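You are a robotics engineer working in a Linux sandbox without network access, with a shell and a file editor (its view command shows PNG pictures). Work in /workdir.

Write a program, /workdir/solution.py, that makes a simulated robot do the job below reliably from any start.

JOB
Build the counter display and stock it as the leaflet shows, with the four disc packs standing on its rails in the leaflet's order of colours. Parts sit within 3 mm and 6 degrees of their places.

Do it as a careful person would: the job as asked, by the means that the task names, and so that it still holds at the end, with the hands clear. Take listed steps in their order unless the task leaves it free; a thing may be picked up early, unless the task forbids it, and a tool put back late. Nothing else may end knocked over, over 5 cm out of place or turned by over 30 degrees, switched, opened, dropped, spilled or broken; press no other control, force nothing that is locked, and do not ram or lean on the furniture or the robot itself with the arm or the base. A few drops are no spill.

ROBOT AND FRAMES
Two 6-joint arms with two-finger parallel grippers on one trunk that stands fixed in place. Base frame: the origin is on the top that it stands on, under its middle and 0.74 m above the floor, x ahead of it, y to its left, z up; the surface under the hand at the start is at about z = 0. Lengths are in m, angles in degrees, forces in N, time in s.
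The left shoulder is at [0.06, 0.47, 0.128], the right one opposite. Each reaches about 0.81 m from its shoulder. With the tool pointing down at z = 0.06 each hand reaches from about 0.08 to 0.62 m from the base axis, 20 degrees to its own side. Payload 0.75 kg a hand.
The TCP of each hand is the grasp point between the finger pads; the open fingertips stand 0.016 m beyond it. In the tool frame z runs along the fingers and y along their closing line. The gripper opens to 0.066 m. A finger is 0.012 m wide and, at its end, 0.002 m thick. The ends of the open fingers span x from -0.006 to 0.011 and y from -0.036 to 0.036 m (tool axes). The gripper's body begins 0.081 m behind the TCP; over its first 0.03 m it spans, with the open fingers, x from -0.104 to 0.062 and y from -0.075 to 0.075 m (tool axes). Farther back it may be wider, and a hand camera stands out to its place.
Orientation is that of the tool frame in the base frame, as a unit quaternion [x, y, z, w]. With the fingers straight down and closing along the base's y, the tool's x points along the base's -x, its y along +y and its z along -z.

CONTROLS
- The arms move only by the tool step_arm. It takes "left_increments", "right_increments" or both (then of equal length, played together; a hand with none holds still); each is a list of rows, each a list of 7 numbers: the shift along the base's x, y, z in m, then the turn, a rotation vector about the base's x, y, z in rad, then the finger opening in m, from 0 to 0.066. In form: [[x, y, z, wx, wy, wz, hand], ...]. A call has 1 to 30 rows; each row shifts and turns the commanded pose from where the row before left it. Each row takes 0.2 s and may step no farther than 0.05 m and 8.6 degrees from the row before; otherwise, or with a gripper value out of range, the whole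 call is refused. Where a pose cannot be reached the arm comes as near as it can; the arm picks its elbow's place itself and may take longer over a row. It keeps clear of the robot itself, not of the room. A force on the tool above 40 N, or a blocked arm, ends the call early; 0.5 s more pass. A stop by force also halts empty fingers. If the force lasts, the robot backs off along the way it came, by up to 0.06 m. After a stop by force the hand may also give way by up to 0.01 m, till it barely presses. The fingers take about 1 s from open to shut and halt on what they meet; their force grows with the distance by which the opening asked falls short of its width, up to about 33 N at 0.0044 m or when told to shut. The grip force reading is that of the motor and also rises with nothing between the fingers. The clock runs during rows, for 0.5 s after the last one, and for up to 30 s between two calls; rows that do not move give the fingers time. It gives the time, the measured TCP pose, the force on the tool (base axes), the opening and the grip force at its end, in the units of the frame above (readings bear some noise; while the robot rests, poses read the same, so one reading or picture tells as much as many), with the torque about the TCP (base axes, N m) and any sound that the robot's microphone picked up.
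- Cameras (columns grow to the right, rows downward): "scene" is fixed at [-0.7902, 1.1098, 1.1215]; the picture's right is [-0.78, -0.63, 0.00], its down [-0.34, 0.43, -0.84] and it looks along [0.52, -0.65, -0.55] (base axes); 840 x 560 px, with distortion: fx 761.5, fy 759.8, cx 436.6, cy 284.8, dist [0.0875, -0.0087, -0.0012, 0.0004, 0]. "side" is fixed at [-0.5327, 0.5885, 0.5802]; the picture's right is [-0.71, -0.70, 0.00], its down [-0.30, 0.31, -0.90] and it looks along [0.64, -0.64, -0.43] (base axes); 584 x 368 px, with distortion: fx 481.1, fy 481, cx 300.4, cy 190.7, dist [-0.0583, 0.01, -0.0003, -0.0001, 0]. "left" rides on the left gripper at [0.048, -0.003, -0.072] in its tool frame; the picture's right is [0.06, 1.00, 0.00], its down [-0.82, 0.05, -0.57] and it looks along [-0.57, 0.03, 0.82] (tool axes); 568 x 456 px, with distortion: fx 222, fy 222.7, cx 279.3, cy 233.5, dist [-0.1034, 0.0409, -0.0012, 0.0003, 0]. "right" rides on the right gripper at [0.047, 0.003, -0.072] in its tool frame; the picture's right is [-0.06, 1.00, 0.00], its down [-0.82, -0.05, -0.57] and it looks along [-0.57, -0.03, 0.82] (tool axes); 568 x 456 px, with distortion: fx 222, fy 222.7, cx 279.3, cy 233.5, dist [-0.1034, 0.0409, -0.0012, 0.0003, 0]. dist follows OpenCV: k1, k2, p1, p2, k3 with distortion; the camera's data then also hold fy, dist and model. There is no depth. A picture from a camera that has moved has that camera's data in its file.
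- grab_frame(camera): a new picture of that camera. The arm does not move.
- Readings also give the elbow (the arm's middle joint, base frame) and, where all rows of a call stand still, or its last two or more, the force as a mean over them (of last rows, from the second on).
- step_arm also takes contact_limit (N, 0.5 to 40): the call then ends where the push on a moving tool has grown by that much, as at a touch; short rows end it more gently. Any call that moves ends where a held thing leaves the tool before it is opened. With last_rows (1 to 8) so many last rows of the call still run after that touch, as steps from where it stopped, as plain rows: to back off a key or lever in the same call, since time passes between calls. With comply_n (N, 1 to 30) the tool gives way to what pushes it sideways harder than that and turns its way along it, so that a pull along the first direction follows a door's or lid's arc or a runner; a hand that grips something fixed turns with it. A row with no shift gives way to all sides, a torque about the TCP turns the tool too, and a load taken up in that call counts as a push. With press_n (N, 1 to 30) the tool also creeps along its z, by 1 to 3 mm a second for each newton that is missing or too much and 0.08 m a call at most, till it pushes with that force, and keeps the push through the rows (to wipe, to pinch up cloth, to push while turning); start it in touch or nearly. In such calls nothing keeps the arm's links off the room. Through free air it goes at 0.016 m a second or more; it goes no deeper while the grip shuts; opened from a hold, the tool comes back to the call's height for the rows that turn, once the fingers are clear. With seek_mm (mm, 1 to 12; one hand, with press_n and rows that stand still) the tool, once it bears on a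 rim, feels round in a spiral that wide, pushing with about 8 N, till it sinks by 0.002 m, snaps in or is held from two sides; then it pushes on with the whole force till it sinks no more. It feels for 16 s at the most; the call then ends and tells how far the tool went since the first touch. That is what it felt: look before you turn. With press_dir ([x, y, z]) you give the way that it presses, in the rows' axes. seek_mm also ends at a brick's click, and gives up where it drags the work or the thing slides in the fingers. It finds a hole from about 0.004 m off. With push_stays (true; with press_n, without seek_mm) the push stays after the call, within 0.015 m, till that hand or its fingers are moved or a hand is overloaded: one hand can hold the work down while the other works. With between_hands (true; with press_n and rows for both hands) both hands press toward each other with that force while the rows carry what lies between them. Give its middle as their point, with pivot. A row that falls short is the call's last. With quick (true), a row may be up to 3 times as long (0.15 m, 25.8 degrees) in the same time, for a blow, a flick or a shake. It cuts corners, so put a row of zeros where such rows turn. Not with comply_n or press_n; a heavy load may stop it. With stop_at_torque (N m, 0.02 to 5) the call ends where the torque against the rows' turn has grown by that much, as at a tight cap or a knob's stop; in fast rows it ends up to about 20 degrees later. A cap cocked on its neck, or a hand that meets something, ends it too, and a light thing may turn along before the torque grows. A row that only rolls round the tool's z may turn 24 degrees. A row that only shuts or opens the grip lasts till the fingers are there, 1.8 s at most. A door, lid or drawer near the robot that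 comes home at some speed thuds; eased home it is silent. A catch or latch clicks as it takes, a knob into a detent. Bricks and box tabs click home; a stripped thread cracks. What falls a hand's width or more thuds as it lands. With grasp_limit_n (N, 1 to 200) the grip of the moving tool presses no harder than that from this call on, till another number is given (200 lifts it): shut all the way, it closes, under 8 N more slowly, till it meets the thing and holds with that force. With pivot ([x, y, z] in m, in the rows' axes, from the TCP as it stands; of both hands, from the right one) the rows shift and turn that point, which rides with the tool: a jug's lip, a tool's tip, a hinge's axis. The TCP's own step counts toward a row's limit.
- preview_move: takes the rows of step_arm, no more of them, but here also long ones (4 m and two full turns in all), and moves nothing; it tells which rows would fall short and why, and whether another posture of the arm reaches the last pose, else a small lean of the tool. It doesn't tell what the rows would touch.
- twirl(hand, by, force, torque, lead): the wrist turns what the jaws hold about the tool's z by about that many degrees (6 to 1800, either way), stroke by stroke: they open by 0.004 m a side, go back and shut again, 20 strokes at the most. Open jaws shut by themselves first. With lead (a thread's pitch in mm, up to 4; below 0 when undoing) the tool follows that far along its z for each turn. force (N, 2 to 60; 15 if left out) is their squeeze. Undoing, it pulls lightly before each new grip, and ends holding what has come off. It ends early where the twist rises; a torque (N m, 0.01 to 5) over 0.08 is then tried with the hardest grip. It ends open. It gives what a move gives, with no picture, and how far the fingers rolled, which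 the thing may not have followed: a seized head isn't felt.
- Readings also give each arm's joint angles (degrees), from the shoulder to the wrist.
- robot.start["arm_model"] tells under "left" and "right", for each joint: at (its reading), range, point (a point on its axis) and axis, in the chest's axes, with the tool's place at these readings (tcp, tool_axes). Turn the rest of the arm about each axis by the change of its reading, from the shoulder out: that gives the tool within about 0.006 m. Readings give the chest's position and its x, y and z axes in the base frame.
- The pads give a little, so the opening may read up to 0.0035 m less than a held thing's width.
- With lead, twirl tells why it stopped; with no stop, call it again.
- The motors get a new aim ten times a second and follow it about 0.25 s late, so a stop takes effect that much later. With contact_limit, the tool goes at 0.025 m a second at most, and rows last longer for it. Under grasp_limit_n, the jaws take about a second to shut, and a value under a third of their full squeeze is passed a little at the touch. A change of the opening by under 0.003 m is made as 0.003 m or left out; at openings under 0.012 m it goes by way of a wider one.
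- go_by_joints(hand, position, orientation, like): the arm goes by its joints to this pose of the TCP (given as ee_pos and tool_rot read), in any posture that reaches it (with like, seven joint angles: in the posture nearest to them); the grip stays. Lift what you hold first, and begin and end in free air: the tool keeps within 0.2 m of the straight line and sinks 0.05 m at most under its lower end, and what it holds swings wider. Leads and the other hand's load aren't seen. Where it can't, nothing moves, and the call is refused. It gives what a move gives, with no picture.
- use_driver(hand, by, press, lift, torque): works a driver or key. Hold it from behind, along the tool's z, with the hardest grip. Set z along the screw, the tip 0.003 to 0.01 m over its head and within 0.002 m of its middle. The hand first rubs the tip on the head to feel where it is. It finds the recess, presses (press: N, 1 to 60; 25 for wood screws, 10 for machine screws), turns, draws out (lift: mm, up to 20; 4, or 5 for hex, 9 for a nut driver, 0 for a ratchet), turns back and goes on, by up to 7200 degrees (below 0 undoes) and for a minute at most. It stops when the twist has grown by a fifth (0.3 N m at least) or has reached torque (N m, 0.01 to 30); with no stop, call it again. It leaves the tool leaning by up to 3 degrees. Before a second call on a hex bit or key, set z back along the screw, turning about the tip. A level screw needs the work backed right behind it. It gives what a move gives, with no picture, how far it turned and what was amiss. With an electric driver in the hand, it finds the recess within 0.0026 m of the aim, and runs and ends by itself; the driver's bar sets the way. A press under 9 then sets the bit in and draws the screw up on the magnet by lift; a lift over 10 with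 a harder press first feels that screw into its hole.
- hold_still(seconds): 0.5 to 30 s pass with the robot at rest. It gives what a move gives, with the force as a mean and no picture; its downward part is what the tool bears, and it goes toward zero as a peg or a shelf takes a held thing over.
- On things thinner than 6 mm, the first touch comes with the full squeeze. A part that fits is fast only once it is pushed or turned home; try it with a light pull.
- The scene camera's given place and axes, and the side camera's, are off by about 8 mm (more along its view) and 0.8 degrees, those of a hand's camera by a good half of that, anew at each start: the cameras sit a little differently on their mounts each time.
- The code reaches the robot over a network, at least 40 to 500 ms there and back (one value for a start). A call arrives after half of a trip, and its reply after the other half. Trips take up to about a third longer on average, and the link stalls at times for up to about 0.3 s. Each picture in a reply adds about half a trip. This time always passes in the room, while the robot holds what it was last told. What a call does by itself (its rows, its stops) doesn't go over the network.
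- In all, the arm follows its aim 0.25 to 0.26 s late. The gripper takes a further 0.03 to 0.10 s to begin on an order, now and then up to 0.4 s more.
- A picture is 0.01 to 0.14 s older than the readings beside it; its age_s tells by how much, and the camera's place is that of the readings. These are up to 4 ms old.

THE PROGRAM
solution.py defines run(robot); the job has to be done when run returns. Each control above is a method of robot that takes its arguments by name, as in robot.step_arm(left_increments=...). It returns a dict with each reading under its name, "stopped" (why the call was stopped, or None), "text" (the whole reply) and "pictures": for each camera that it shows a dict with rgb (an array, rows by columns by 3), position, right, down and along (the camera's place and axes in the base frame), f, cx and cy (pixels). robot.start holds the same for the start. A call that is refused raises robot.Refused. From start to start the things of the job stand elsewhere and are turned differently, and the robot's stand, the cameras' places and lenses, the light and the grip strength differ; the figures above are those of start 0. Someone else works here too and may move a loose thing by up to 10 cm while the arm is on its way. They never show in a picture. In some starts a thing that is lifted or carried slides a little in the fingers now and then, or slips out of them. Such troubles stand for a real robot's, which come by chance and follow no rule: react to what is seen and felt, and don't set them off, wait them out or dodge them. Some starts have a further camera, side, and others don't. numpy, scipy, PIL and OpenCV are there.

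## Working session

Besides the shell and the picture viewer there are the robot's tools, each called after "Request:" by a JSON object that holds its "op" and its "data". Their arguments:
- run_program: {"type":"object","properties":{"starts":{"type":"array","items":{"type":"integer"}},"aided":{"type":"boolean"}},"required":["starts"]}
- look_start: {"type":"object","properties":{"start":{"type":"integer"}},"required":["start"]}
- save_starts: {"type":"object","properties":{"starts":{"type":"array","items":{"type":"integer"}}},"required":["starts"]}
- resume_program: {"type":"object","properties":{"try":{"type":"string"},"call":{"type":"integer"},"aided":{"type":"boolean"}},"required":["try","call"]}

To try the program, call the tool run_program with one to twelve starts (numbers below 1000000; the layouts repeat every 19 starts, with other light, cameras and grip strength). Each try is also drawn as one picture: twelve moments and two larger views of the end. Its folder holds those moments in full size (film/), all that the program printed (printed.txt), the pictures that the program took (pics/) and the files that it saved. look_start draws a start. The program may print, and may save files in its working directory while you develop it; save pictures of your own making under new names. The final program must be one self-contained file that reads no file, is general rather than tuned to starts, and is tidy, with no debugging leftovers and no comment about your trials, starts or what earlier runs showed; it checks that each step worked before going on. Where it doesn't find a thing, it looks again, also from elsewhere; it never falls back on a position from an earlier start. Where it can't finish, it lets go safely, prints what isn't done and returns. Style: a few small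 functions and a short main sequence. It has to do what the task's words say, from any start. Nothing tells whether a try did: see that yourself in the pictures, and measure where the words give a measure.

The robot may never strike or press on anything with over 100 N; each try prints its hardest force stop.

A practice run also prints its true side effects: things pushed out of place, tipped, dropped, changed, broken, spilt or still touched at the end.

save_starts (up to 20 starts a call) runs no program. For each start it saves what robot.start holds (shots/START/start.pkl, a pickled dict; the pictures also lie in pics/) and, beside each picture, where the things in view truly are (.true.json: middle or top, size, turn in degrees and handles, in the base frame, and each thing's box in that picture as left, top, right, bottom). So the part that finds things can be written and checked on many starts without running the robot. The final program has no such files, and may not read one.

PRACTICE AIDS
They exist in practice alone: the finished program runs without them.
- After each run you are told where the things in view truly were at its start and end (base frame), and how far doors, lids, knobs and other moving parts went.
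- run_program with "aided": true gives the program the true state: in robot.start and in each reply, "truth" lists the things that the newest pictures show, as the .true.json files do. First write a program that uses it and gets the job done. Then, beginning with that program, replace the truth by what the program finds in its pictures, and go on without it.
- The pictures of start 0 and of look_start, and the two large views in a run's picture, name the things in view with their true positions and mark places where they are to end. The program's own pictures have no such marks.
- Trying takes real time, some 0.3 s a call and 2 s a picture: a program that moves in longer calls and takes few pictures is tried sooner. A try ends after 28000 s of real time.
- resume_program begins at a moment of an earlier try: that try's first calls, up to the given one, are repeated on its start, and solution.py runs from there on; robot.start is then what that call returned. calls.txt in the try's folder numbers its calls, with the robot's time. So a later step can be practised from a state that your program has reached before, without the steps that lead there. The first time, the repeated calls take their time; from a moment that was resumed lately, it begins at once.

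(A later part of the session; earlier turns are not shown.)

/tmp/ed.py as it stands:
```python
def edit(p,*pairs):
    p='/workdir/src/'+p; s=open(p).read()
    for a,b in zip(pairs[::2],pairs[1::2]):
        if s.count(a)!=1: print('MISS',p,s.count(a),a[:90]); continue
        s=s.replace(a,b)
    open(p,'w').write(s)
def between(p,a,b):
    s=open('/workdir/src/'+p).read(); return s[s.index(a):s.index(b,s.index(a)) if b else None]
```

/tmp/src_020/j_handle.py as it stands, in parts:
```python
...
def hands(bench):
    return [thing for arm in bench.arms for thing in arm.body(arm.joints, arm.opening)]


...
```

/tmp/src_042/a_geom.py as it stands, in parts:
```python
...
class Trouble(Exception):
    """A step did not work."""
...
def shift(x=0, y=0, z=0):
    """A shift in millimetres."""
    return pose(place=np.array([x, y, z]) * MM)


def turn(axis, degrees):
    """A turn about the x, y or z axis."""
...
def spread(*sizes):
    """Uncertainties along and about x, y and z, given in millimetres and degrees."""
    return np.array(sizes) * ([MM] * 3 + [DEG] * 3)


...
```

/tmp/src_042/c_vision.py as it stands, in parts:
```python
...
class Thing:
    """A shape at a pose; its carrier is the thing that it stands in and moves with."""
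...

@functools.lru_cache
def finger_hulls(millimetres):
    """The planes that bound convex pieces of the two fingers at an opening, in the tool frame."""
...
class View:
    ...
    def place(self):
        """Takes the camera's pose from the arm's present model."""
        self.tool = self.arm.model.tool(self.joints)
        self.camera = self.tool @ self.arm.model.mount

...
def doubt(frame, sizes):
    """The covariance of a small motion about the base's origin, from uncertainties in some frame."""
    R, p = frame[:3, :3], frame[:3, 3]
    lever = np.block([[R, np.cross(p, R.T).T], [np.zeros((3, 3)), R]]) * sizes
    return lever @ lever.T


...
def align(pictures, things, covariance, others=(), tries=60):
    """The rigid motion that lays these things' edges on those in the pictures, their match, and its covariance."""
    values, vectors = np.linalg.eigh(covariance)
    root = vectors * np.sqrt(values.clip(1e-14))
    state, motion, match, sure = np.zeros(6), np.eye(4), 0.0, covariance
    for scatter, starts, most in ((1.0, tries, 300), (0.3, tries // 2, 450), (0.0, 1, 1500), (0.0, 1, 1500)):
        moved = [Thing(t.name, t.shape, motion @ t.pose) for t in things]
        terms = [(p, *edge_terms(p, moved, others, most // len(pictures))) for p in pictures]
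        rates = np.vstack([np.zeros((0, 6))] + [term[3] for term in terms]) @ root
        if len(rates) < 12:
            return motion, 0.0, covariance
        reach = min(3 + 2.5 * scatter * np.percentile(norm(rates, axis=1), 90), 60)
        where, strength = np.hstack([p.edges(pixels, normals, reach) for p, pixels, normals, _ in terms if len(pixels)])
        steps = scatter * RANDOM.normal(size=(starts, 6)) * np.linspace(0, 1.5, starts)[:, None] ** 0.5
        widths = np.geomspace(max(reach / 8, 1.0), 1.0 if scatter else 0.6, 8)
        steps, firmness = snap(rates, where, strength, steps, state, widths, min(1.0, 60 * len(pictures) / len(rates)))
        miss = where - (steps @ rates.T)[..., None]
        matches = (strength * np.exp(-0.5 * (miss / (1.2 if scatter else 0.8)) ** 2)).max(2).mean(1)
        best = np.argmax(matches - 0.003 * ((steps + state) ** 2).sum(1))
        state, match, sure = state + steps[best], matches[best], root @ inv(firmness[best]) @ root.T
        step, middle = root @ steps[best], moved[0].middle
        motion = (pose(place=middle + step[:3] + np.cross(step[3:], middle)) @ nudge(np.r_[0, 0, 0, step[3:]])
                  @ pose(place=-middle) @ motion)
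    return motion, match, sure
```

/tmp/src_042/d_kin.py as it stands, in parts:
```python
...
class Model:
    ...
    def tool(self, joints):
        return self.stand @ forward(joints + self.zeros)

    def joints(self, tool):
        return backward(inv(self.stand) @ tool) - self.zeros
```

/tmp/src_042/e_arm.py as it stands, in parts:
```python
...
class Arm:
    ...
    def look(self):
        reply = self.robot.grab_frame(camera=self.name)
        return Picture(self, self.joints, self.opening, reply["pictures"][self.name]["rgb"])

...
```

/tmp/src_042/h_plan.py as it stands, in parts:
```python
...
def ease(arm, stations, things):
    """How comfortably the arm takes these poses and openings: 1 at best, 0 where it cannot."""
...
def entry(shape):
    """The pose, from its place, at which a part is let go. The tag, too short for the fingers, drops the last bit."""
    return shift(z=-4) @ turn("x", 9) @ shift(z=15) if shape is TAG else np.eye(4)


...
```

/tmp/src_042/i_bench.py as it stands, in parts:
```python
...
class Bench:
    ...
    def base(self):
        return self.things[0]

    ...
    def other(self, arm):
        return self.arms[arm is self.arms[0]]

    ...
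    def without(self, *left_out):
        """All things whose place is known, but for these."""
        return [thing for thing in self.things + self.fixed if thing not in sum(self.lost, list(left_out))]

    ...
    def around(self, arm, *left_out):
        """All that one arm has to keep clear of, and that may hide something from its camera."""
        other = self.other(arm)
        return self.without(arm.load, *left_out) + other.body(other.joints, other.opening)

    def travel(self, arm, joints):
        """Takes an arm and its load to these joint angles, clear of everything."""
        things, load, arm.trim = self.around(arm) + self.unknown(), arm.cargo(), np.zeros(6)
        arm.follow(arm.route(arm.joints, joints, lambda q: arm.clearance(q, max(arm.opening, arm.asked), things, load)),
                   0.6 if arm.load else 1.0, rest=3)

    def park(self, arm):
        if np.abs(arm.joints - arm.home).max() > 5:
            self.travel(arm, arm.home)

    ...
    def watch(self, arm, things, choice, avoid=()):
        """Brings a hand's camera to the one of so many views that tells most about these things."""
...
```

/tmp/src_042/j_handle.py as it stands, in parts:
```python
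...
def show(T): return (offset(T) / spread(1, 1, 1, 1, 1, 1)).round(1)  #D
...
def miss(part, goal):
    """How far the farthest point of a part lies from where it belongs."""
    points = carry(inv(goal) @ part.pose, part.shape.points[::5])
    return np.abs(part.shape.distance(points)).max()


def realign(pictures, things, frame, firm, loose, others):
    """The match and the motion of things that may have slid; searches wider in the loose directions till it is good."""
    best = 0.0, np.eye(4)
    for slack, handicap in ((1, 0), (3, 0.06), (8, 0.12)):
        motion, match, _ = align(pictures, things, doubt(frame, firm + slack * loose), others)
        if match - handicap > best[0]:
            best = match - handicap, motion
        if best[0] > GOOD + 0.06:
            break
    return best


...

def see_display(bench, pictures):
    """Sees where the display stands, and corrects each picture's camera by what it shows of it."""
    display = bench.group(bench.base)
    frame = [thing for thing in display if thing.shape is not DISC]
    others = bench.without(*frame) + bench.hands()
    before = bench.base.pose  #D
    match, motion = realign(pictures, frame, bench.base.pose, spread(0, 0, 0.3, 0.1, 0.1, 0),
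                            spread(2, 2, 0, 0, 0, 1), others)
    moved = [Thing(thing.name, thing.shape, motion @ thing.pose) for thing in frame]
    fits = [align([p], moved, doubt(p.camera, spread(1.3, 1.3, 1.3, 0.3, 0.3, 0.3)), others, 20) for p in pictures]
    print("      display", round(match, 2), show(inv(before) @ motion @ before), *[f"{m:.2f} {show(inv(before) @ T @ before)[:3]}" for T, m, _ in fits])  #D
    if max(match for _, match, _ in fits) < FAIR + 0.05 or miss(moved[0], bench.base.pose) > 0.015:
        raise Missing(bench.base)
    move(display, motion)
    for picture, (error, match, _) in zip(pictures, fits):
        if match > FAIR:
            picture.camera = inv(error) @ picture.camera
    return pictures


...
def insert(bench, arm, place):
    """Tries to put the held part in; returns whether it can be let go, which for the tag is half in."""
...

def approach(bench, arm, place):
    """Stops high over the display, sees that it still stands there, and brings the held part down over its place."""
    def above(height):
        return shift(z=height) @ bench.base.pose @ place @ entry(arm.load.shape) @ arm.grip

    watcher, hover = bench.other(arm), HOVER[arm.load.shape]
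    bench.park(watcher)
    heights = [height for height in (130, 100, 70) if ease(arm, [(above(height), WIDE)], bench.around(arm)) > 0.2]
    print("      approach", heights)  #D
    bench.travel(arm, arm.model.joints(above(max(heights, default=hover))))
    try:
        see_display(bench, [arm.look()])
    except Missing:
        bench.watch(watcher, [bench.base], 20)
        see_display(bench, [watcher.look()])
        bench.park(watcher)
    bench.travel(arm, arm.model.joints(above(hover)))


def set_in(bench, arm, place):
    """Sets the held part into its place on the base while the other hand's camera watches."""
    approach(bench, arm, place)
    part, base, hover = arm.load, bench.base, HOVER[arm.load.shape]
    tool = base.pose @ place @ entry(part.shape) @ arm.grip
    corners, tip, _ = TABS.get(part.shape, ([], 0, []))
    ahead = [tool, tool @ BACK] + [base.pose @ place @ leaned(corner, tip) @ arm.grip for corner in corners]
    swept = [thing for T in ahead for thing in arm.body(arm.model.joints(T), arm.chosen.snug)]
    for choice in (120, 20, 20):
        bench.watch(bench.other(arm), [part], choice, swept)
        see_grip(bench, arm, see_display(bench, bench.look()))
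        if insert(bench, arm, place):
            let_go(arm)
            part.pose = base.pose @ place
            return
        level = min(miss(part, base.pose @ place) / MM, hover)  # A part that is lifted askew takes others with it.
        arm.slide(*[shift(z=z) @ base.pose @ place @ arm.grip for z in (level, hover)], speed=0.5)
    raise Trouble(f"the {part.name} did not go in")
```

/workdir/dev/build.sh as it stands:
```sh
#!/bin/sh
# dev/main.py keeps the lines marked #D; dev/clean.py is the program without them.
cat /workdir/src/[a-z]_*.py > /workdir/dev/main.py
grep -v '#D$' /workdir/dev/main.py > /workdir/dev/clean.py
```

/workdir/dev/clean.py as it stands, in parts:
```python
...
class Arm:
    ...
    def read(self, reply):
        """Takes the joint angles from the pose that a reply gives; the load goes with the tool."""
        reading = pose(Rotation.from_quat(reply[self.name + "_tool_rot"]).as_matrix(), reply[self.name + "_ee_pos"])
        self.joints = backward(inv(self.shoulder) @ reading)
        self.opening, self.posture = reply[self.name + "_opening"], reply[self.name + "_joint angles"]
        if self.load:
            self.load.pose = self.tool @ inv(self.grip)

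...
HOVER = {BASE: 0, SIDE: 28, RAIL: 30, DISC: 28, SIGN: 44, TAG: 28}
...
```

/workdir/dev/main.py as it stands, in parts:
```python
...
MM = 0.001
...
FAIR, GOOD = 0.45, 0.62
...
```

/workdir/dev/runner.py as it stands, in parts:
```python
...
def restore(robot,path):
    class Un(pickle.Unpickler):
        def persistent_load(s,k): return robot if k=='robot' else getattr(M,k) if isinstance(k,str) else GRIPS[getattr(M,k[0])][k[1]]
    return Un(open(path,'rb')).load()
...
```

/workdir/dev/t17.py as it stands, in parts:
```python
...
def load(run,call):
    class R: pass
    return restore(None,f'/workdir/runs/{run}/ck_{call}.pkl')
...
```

```bash
cd /workdir; sleep 100; cat /tmp/o1.txt; cat > /tmp/e1.py <<'EOF'
import sys; sys.path.insert(0,'/tmp')
from ed import *
edit('c_vision.py','''        moved = [Thing(t.name, t.shape, motion @ t.pose) for t in things]
''','''        moved = copies(things, motion)
''','''@functools.lru_cache
def finger_hulls''','''def copies(things, motion):
    """Stand-ins for these things as they would lie after a motion."""
    return [Thing(thing.name, thing.shape, motion @ thing.pose) for thing in things]


@functools.lru_cache
def finger_hulls''')
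edit('j_handle.py',between('j_handle.py','def realign','def see_display'),'''def realign(pictures, things, frame, firm, loose, others, drifts=()):
    """The match and the motion of things that may have slid; searches farther and wider till the match is good."""
    best, still = (0.0, np.eye(4)), np.eye(4)
    for start, slack, handicap in ((still, 1, 0), (still, 3, 0.06), *[(T, 2, 0.07) for T in drifts], (still, 8, 0.12)):
        motion, match, _ = align(pictures, copies(things, start), doubt(frame, firm + slack * loose), others)
        if match - handicap > best[0]:
            best = match - handicap, motion @ start
        if best[0] > GOOD + 0.06:
            break
    return best


def see_grip(bench, arm, pictures):
    """Sees how the part lies in the fingers, between which it may have sunk."""
    part, down = arm.load, arm.tool[:3, [0, 2]] @ -arm.tool[2, [0, 2]]
    before = part.pose  #D
    match, motion = realign(pictures, [part], arm.tool @ shift(5, 0, 10), spread(0, 1, 0, 1, 0, 1),
                            spread(1.5, 0, 1.5, 0, 2.5, 0), bench.without(part) + bench.hands(),
                            [shift(*down * depth) for depth in (9, 17, 25, 33)])
    print("      grip", round(match, 2), show(inv(before) @ motion @ part.pose))  #D
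    if match < FAIR:
        raise Trouble(f"the {part.name} was not seen in the fingers")
    part.pose = motion @ part.pose
    arm.grip = inv(part.pose) @ arm.tool


''','''    moved = [Thing(thing.name, thing.shape, motion @ thing.pose) for thing in frame]
''','''    moved = copies(frame, motion)
''')
EOF
python /tmp/e1.py; sh dev/build.sh; cat > dev/t42.py <<'EOF'
"""see_grip on stored inputs, as they were and with the part thought to be higher."""
import sys,glob
from runner import *
import runner
runner.ON[0]=False
rng=np.random.default_rng(1); out=[]
M.print=lambda *a,**k: out.append(a)
for f in sorted(glob.glob('/tmp/sg/'+sys.argv[1]+'*.pkl')):
    bench,arm,ps,before=restore(None,f); part=arm.load; after=part.pose
    for p in ps: p.rgb=p.rgb.astype(np.float32)
    down=arm.tool[:3,[0,2]]@-arm.tool[2,[0,2]]; row=f'{f[8:-4]} {part.name:4}'
    for k in range(3):
        d=rng.uniform(5,20) if k==1 else rng.uniform(20,35); a=rng.normal()*3
        part.pose=before if k==0 else shift(*-down*d)@arm.tool@turn('y',a)@inv(arm.tool)@after
        t=time.process_time()
        try: M.see_grip(bench,arm,ps); r=f'{miss(part,after)/MM:5.1f}'
        except Trouble: r=' none'
        row+=f' | {"      " if k==0 else f"{d:2.0f} {a:3.0f}"} m{out[-1][1]:.2f} {r} {time.process_time()-t:.1f}s'
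    print(row,flush=True)
EOF
cd dev; OMP_NUM_THREADS=1 python t42.py 042_start111
```

```text
042_start111 same 617 617
042_start96 same 482 482
042_start111_0100 side |        m0.83   0.0 0.1s |  7  -4 m0.82   0.3 0.1s | 25   1 m0.75   0.1 0.3s
042_start111_0117 side |        m0.76   0.0 0.1s | 13   1 m0.70   0.0 0.2s | 31   2 m0.69   0.0 0.4s
042_start111_0128 side |        m0.77   0.0 0.1s | 10   2 m0.71   0.0 0.2s | 22  -1 m0.70   0.0 0.2s
042_start111_0155 side |        m0.78   0.0 0.1s | 16  -1 m0.71   0.0 0.2s | 27   3 m0.71   0.0 0.3s
042_start111_0167 side |        m0.77   0.0 0.1s | 13  -1 m0.71   0.0 0.2s | 22   1 m0.70   0.0 0.3s
042_start111_0197 rail |        m0.71   0.0 0.1s | 17   6 m0.64   0.0 0.6s | 34   2 m0.64   0.1 0.6s
042_start111_0210 rail |        m0.66   0.0 0.5s |  6   0 m0.66   0.1 0.6s | 33  -2 m0.59   0.0 0.6s
042_start111_0237 rail |        m0.70   1.0 0.1s | 13   0 m0.65   0.0 0.6s | 31  -2 m0.64   0.0 0.6s
042_start111_0247 rail |        m0.70   0.0 0.1s | 17  -2 m0.63   0.0 0.6s | 32  -2 m0.63   0.0 0.6s
042_start111_0273 pack |        m0.86   0.0 0.0s | 18  -0 m0.80   0.1 0.1s | 27  -1 m0.79   0.1 0.2s
042_start111_0282 pack |        m0.84   0.0 0.0s | 16  -3 m0.78   0.1 0.1s | 24  -1 m0.77   0.1 0.2s
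042_start111_0308 pack |        m0.81   0.0 0.0s | 19   1 m0.75   0.2 0.1s | 27  -1 m0.74   0.1 0.2s
042_start111_0316 pack |        m0.82   0.0 0.0s |  5   3 m0.82   0.1 0.0s | 34  -4 m0.78   0.1 0.2s
042_start111_0343 pack |        m0.83   0.0 0.0s |  9   1 m0.78   0.4 0.1s | 23  -4 m0.78   0.2 0.2s
042_start111_0357 pack |        m0.81   0.0 0.0s |  7  -0 m0.80   0.1 0.0s | 25   1 m0.74   0.1 0.1s
042_start111_0384 pack |        m0.77   0.0 0.1s |  5  -1 m0.83   0.1 0.0s | 26  -7 m0.77   0.1 0.2s
042_start111_0394 pack |        m0.79   0.0 0.0s | 16   1 m0.72   0.4 0.1s | 26   3 m0.71   0.4 0.2s
042_start111_0420 sign |        m0.77  27.5 0.1s | 10   1 m0.82  27.5 0.4s | 23  -5 m0.47   0.1 0.5s
042_start111_0441 sign |        m0.81  27.1 0.3s |  6   0 m0.78  27.3 0.3s | 31   3 m0.47   0.4 0.5s
042_start111_0445 sign |        m0.81  26.2 0.3s | 11   1 m0.74  26.0 0.3s | 27   2 m0.45  none 0.5s
042_start111_0466 sign |        m0.80  24.8 0.3s | 10   2 m0.80  25.3 0.4s | 26  -3 m0.50   0.3 0.5s
042_start111_0470 sign |        m0.74  24.9 0.2s | 10  -2 m0.75  25.5 0.3s | 29   2 m0.47   0.2 0.4s
042_start111_0491 sign |        m0.72  23.2 0.2s | 16  -3 m0.72  23.2 0.3s | 34  -3 m0.51  13.4 0.4s
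042_start111_0512 sign |        m0.70  26.9 0.3s | 12   4 m0.80  26.6 0.4s | 22  -0 m0.62  19.4 0.5s
042_start111_0531 sign |        m0.73   7.9 0.2s | 17   1 m0.70   7.7 0.3s | 22  -3 m0.70   7.7 0.3s
042_start111_0535 sign |        m0.70   0.0 0.1s | 18  -3 m0.70   3.9 0.1s | 26   5 m0.69   3.9 0.4s
042_start111_0552 sign |        m0.84   0.0 0.1s | 20  -0 m0.78   0.2 0.1s | 30  -1 m0.77   0.2 0.3s
042_start111_0556 sign |        m0.73   0.1 0.1s | 19   2 m0.67   0.2 0.5s | 35   1 m0.67   0.2 0.5s
042_start111_0566 sign |        m0.84   0.1 0.1s | 11   0 m0.78   0.0 0.1s | 28   1 m0.77   0.1 0.3s
042_start111_0593 tag  |        m0.74   0.0 0.1s |  9  -4 m0.67   2.1 0.5s | 27   4 m0.67   0.1 0.5s
```

```bash
cd /workdir/dev; (OMP_NUM_THREADS=1 python t42.py 042_start[89] > /tmp/o2.txt &); OMP_NUM_THREADS=1 python t42.py 042_start1[01][09] > /tmp/o3.txt; sleep 10; cat /tmp/o2.txt /tmp/o3.txt | python -c "
import sys,re
n=0
for l in sys.stdin:
    n+=1; e=re.findall(r'm0\.\d+ +(\S+)',l)
    if any(x=='none' or float(x)>0.8 for x in e): print(l,end='')
print(n)"
```

```text
042_start83_0092 side |        m0.51   2.1 0.5s |  7  -4 m0.50   2.3 0.5s | 25   1 m0.45  none 0.5s
042_start83_0195 rail |        m0.65   1.6 0.5s |  6   0 m0.65   0.1 0.5s | 33  -2 m0.59   0.1 0.6s
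042_start83_0232 rail |        m0.67   0.0 0.5s | 17  -2 m0.60   1.4 0.6s | 32  -2 m0.60   1.5 0.6s
042_start96_0131 side |        m0.76   0.0 0.1s | 16  -3 m0.72   1.0 0.2s | 34  -3 m0.69   0.0 0.4s
042_start109_0257 rail |        m0.67   0.0 0.5s | 13   0 m0.61   1.7 0.6s | 31  -2 m0.60   1.7 0.6s
042_start110_0101 side |        m0.81   0.0 0.1s |  5   3 m0.77   1.0 0.1s | 34  -4 m0.74   0.1 0.3s
042_start110_0419 sign |        m0.83   0.0 0.1s | 11   0 m0.83   0.3 0.1s | 28   1 m0.69   1.5 0.2s
042_start110_0436 sign |        m0.79   0.0 0.1s |  9  -4 m0.79   1.2 0.1s | 27   4 m0.72   1.2 0.3s
70
```

```bash
cd /workdir; sed -n 55,135p src/h_plan.py
```

```text
    TAG: [*grips(TAG, 4, "y", [(0, 0, 18)], range(-20, 21, 10), play=10, spare=4),
          *grips(TAG, 4, "y", [(0, 0, -6)], (-135, -120, 120, 135, 180), final=False),
          *grips(TAG, 4, "y", [(-17, 0, 10)], (-90, -120), final=False),
          *grips(TAG, 4, "y", [(17, 0, 10)], (90, 120), final=False),
          *edge_grips(TAG, "y", "x", (44, 0, 12), (16, 0, -7)),
          *edge_grips(TAG, "y", "z", (41, 0, 5.5), (26, -15, 13), (26, 15, 13))]}
LIKENESSES = {BASE: [np.eye(4)], SIDE: [np.eye(4)], TAG: [np.eye(4)],
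              RAIL: spins(15), DISC: spins(10), SIGN: spins(360)}
# How far (mm) each part is lifted to come clear, and how far back along the fingers a hand comes from and goes to.
HOVER = {BASE: 0, SIDE: 28, RAIL: 30, DISC: 28, SIGN: 44, TAG: 28}
BACK = shift(z=-50)
Hold = collections.namedtuple("Hold", "arm grip score place")
Way = collections.namedtuple("Way", "score first last meeting")


def ease(arm, stations, things):
    """How comfortably the arm takes these poses and openings: 1 at best, 0 where it cannot."""
    joints = np.array([arm.model.joints(tool) for tool, _ in stations])
    reach = min(1.0, min(margin(q) for q in joints) / 15, (joints[:, 2].min() - 10) / 35)
    lean = 1 + stations[0][0][2, 2]
    if reach <= 0 or lean > 1.2 or np.ptp(joints, axis=0).max() > 60:
        return 0.0
    room = 1.0
    for q, (_, opening) in zip(joints, stations):
        room = min(room, (arm.clearance(q, opening, things) - 0.0015) / 0.008) if room > 0 else 0.0
    return reach * math.sqrt(max(room, 0)) * (1 - 0.25 * lean)


def entry(shape):
    """The pose, from its place, at which a part is let go. The tag, too short for the fingers, drops the last bit."""
    return shift(z=-4) @ turn("x", 9) @ shift(z=15) if shape is TAG else np.eye(4)


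def best_hold(arm, grip, part, place, things, setting):
    """An arm's grip on a part at a place, in the most comfortable of the part's like poses there."""
    best, opening = Hold(arm, grip, 0.0, place), grip.snug if setting else grip.loose
    for likeness in LIKENESSES[part.shape]:
        tool = (place @ entry(part.shape) if setting else place) @ likeness @ grip.tool
        if (1 - grip.cost) * (0.75 - 0.25 * tool[2, 2]) > best.score:
            stations = [(tool, opening), (tool @ shift(z=-25), opening), (tool @ BACK, opening),
                        (shift(z=HOVER[part.shape]) @ tool, grip.width)]
            score = (1 - grip.cost) * ease(arm, stations, things)
            if score > best.score:
                best = Hold(arm, grip, score, place @ likeness)
    return best


def holds(arms, part, place, things, setting):
    """All holds that can set a part in at a place, or that can pick it up from there or have done so."""
    holding = [Hold(arm, arm.chosen, 1.0, place) for arm in arms if arm.load is part and not setting]
    found = holding or [best_hold(arm, grip, part, place, things, setting)
                        for arm in arms for grip in GRIPS[part.shape] if grip.final or not setting]
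    return [hold for hold in found if hold.score > 0]


def meeting(part, giver, taker, likeness, things):
    """A score and a pose in the air at which the part can pass from one hold to the other."""
    first, second = giver.grip.tool, likeness @ taker.grip.tool
    apart = min(distance(carry(b, hand_points(taker.grip.loose)), hand_things(a, giver.grip.loose))
                for a, b in ((first, second), (first @ BACK, second), (first, second @ BACK)))
    upright = pose(Rotation.align_vectors([[0, 0, -1], [0, giver.arm.shoulder[1, 3], 0]],
                                          [unit(first[:3, 2] + second[:3, 2]), second[:3, 2] - first[:3, 2]],
                                          [np.inf, 1])[0].as_matrix())
    best = 0.0, None
    for _ in range(30 * int(apart > 0.005)):
        place = shift(*RANDOM.uniform((200, -130, 120), (380, 130, 260))) \
            @ nudge(spread(0, 0, 0, 20, 20, 35) * RANDOM.normal(size=6)) @ upright
        score = min(1.0, (apart - 0.005) / 0.01) * (1 - place[2, 3])
        for hold, tool, other, far in ((giver, first, taker, second), (taker, second, giver, first)):
            if score > best[0]:
                score *= ease(hold.arm, [(place @ tool, WIDE), (place @ tool @ BACK, WIDE)],
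                              things + other.arm.limbs(other.arm.model.joints(place @ far)))
        if score > best[0] and min(carry(place, part.shape.points)[:, 2].min(),
                                   distance(carry(place, part.shape.points[::6]), things)) > 0.025:
            best = score, place
    return best


def plan(picks, sets, part, things):
    """The best way from a hold that picks a part up to one that sets it in: the same, or the other arm's."""
    ways = [Way(a.score * b.score, a, b, None) for a in picks for b in sets if a.arm is b.arm and a.grip is b.grip]
```

```bash
cd /workdir; sed -n 13,45p runs/042_start83/debug.txt | cut -c1-160; ls runs/042_start83/my | head -20
```

```text
   workability 0.27
side  0.27 left 0.94 grip 25 right 0.87 grip 11 HANDOVER 53 13
   pick rack 0.78 [ 0.1  0.   0.5  0.1 -0.1  0. ]
   pick side 0.8 [ 0.5  0.   0.5  0.1 -0.5 -0.3]
      shut [-0.2 -1.8  0.   0.2 -0.2  0.3] 0.0084
      grip 0.51 [ 0.   1.   0.5  0.8  0.9 -0.6]
      shut [-1.5 -0.4  2.3  0.  -0.3 -0.3] 0.0078
      approach [130, 100, 70]
      display 0.92 [-0.2  0.5  0.1 -0.  -0.   0.1] 0.93 [ 0.  -0.   0.2]
      display 0.77 [-0.3  0.5  0.4  0.2 -0.  -0.1] 0.84 [ 0.4 -0.7 -1. ] 0.86 [ 0.1 -0.2  0.4]
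      grip 0.69 [ 0.1 -1.2 -1.7 -0.4  0.4 -0.2]
      down [-4.3  0.7 -1.7  0.1 12.3  0.2]
      drag [ 0.   1.5 -2.6  0.2 12.1  0.2]
      yaw [ 0.2  0.7 -2.9  0.1 12.1  0.2]
      deeper [-0.1  0.6 -4.4  0.  12.   0. ]
      deeper [ 0.3 -0.3 -7.8 -0.2  0.2 -0.5]
      deeper [  0.3  -0.6 -12.5  -0.3   0.1  -0.4]
      deeper [ -0.3  -0.4 -15.6  -0.3   0.2  -0.2]
      display 0.82 [ 0.3 -0.4  0.2  0.2  0.  -0. ] 0.87 [ 0.2 -0.6 -1. ] 0.89 [ 0.  -0.   0.1]
      grip 0.68 [ 0.2  0.1  0.5  0.7 -0.4 -0.1]
   set side [-0.3  0.2 -0.2  0.3 -0.1 -0.2] 0.7
      display 0.7 [-0.2 -0.7 -0.9 -0.1  0.   0.3] 0.81 [ 0.5 -0.1  0.6] 0.94 [-0.5  0.1 -0.3]
   inspected side 0.78 [-0.1 -0.   0.3 -0.  -0.1 -0.2] 0.4
CHECKPOINT 133 fit 0
side  0.78 left 0.88 grip 12 left 0.88 grip 12  51 18
   pick rack 0.76 [ 1.3  0.2 -0.   0.1  0.1 -0.4]
   pick side 0.79 [ 1.3  0.   0.1 -0.1  0.1 -0.5]
      shut [ 1.5  0.9  1.8 -0.   0.2 -0.3] 0.0078
      approach [130, 100, 70]
      display 0.82 [ 0.6  0.2 -0.   0.   0.  -0.2] 0.82 [0. 0. 0.]
      display 0.85 [ 0.5 -0.7  0.6  0.   0.  -0.1] 0.92 [ 0.1 -0.1  0.2] 0.89 [0.2 0.4 0.5]
      grip 0.76 [ 0.1  0.3 -0.8 -0.4 -0.  -0.2]
      down [-1.3 -1.2 -2.6 -0.2 11.7 -0. ]
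001_rack.jpg
002_side.jpg
003_side.jpg
004_side.jpg
005_side.jpg
006_base.jpg
007_base.jpg
008_side.jpg
009_base.jpg
010_side.jpg
011_side.jpg
012_side.jpg
013_base.jpg
014_side.jpg
015_rack.jpg
016_side.jpg
017_base.jpg
018_base.jpg
019_side.jpg
020_base.jpg
```

View /workdir/runs/042_start83/my/003_side.jpg

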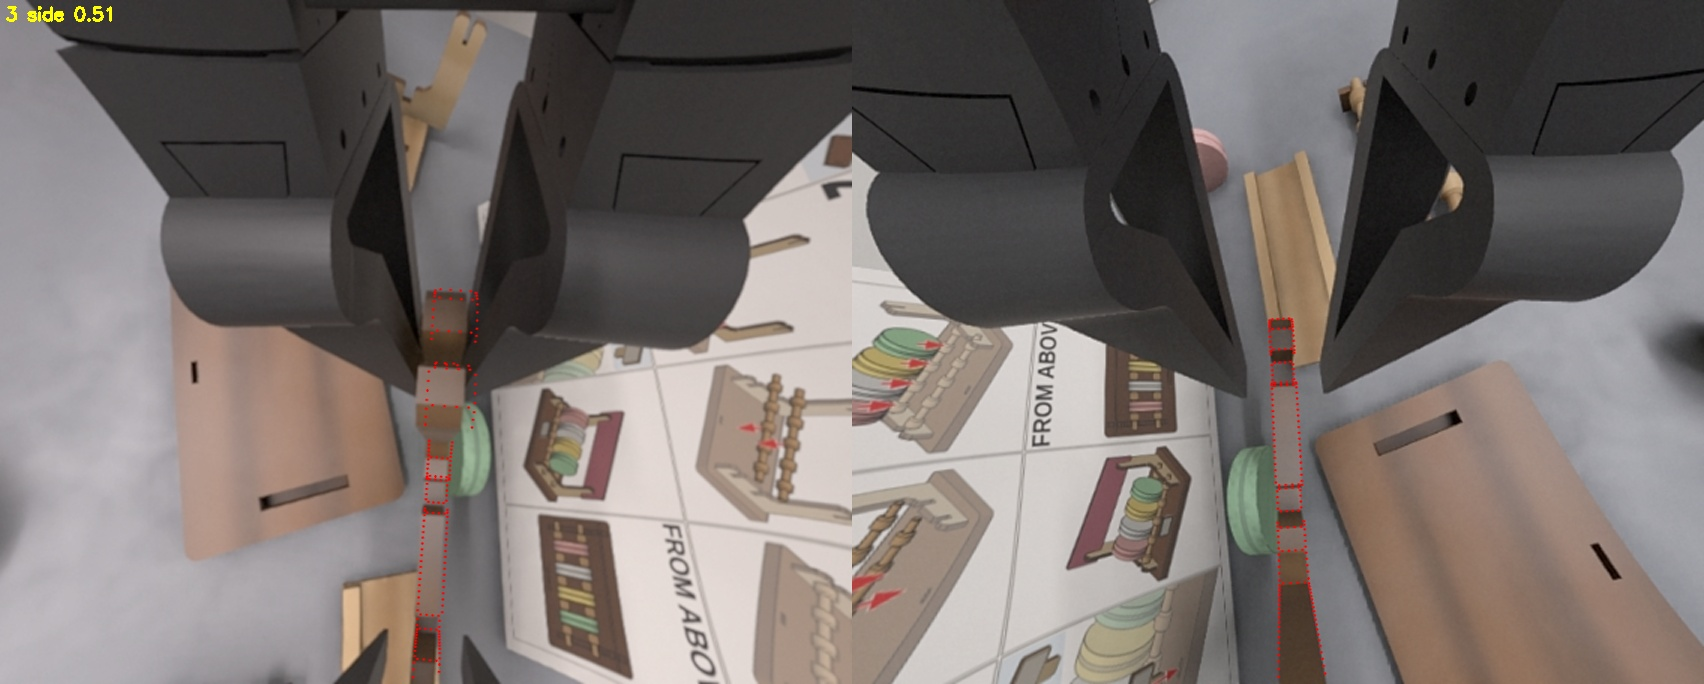

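```bash
cd /workdir; cat > /tmp/e2.py <<'EOF'
import sys; sys.path.insert(0,'/tmp')
from ed import *
edit('j_handle.py',between('j_handle.py','def approach','def set_in'),'''def approach(bench, arm, place):
    """Stops high over the display, sees that it still stands there, and brings the held part down over its place."""
    def above(height):
        return shift(z=height) @ bench.base.pose @ place @ entry(arm.load.shape) @ arm.grip

    watcher, hover = bench.other(arm), HOVER[arm.load.shape]
    bench.park(watcher)
    heights = [height for height in (130, 100, 70, hover + 15, hover + 8)
               if ease(arm, [(above(height), WIDE if height >= 70 else arm.opening)], bench.around(arm)) > 0.2]
    print("      approach", heights)  #D
    bench.travel(arm, arm.model.joints(above(max(heights, default=hover))))
    try:
        see_display(bench, [arm.look()])
    except Missing:
        bench.watch(watcher, [bench.base], 20)
        see_display(bench, [watcher.look()])
        bench.park(watcher)
    bench.travel(arm, arm.model.joints(above(max([height for height in heights if height < 70], default=hover))))


''')
EOF
grep -h "approach" runs/04[12]_*/debug.txt | sort | uniq -c
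```

```text
     10       approach [100, 70]
    115       approach [130, 100, 70]
      4       approach [70]
      1       approach []
```

```bash
cd /workdir; cat > /tmp/e2.py <<'EOF'
import sys; sys.path.insert(0,'/tmp')
from ed import *
edit('j_handle.py',between('j_handle.py','def approach','def set_in'),'''def approach(bench, arm, place):
    """Stops high over the display, sees that it still stands there, and brings the held part down over its place."""
    def go_above(*heights):
        tools = [shift(z=height) @ bench.base.pose @ place @ entry(arm.load.shape) @ arm.grip for height in heights]
        easy = [tool for tool in tools if ease(arm, [(tool, arm.opening)], bench.around(arm)) > 0.2]
        print("      approach", heights[len(tools) - len(easy):])  #D
        bench.travel(arm, arm.model.joints(easy[0] if easy else tools[-1]))

    watcher, hover = bench.other(arm), HOVER[arm.load.shape]
    bench.park(watcher)
    go_above(130, 100, 70, hover)
    try:
        see_display(bench, [arm.look()])
    except Missing:
        bench.watch(watcher, [bench.base], 20)
        see_display(bench, [watcher.look()])
        bench.park(watcher)
    go_above(hover + 15, hover + 8, hover)


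''')
EOF
python /tmp/e2.py; sh dev/build.sh; python -c "import ast;ast.parse(open('dev/clean.py').read())"; awk 'length>120' dev/clean.py; cat solution.py
```

```text
import sys; sys.path.insert(0,'/workdir/dev')
from runner import *
def run(robot):
    whole(robot,limit=5)
```

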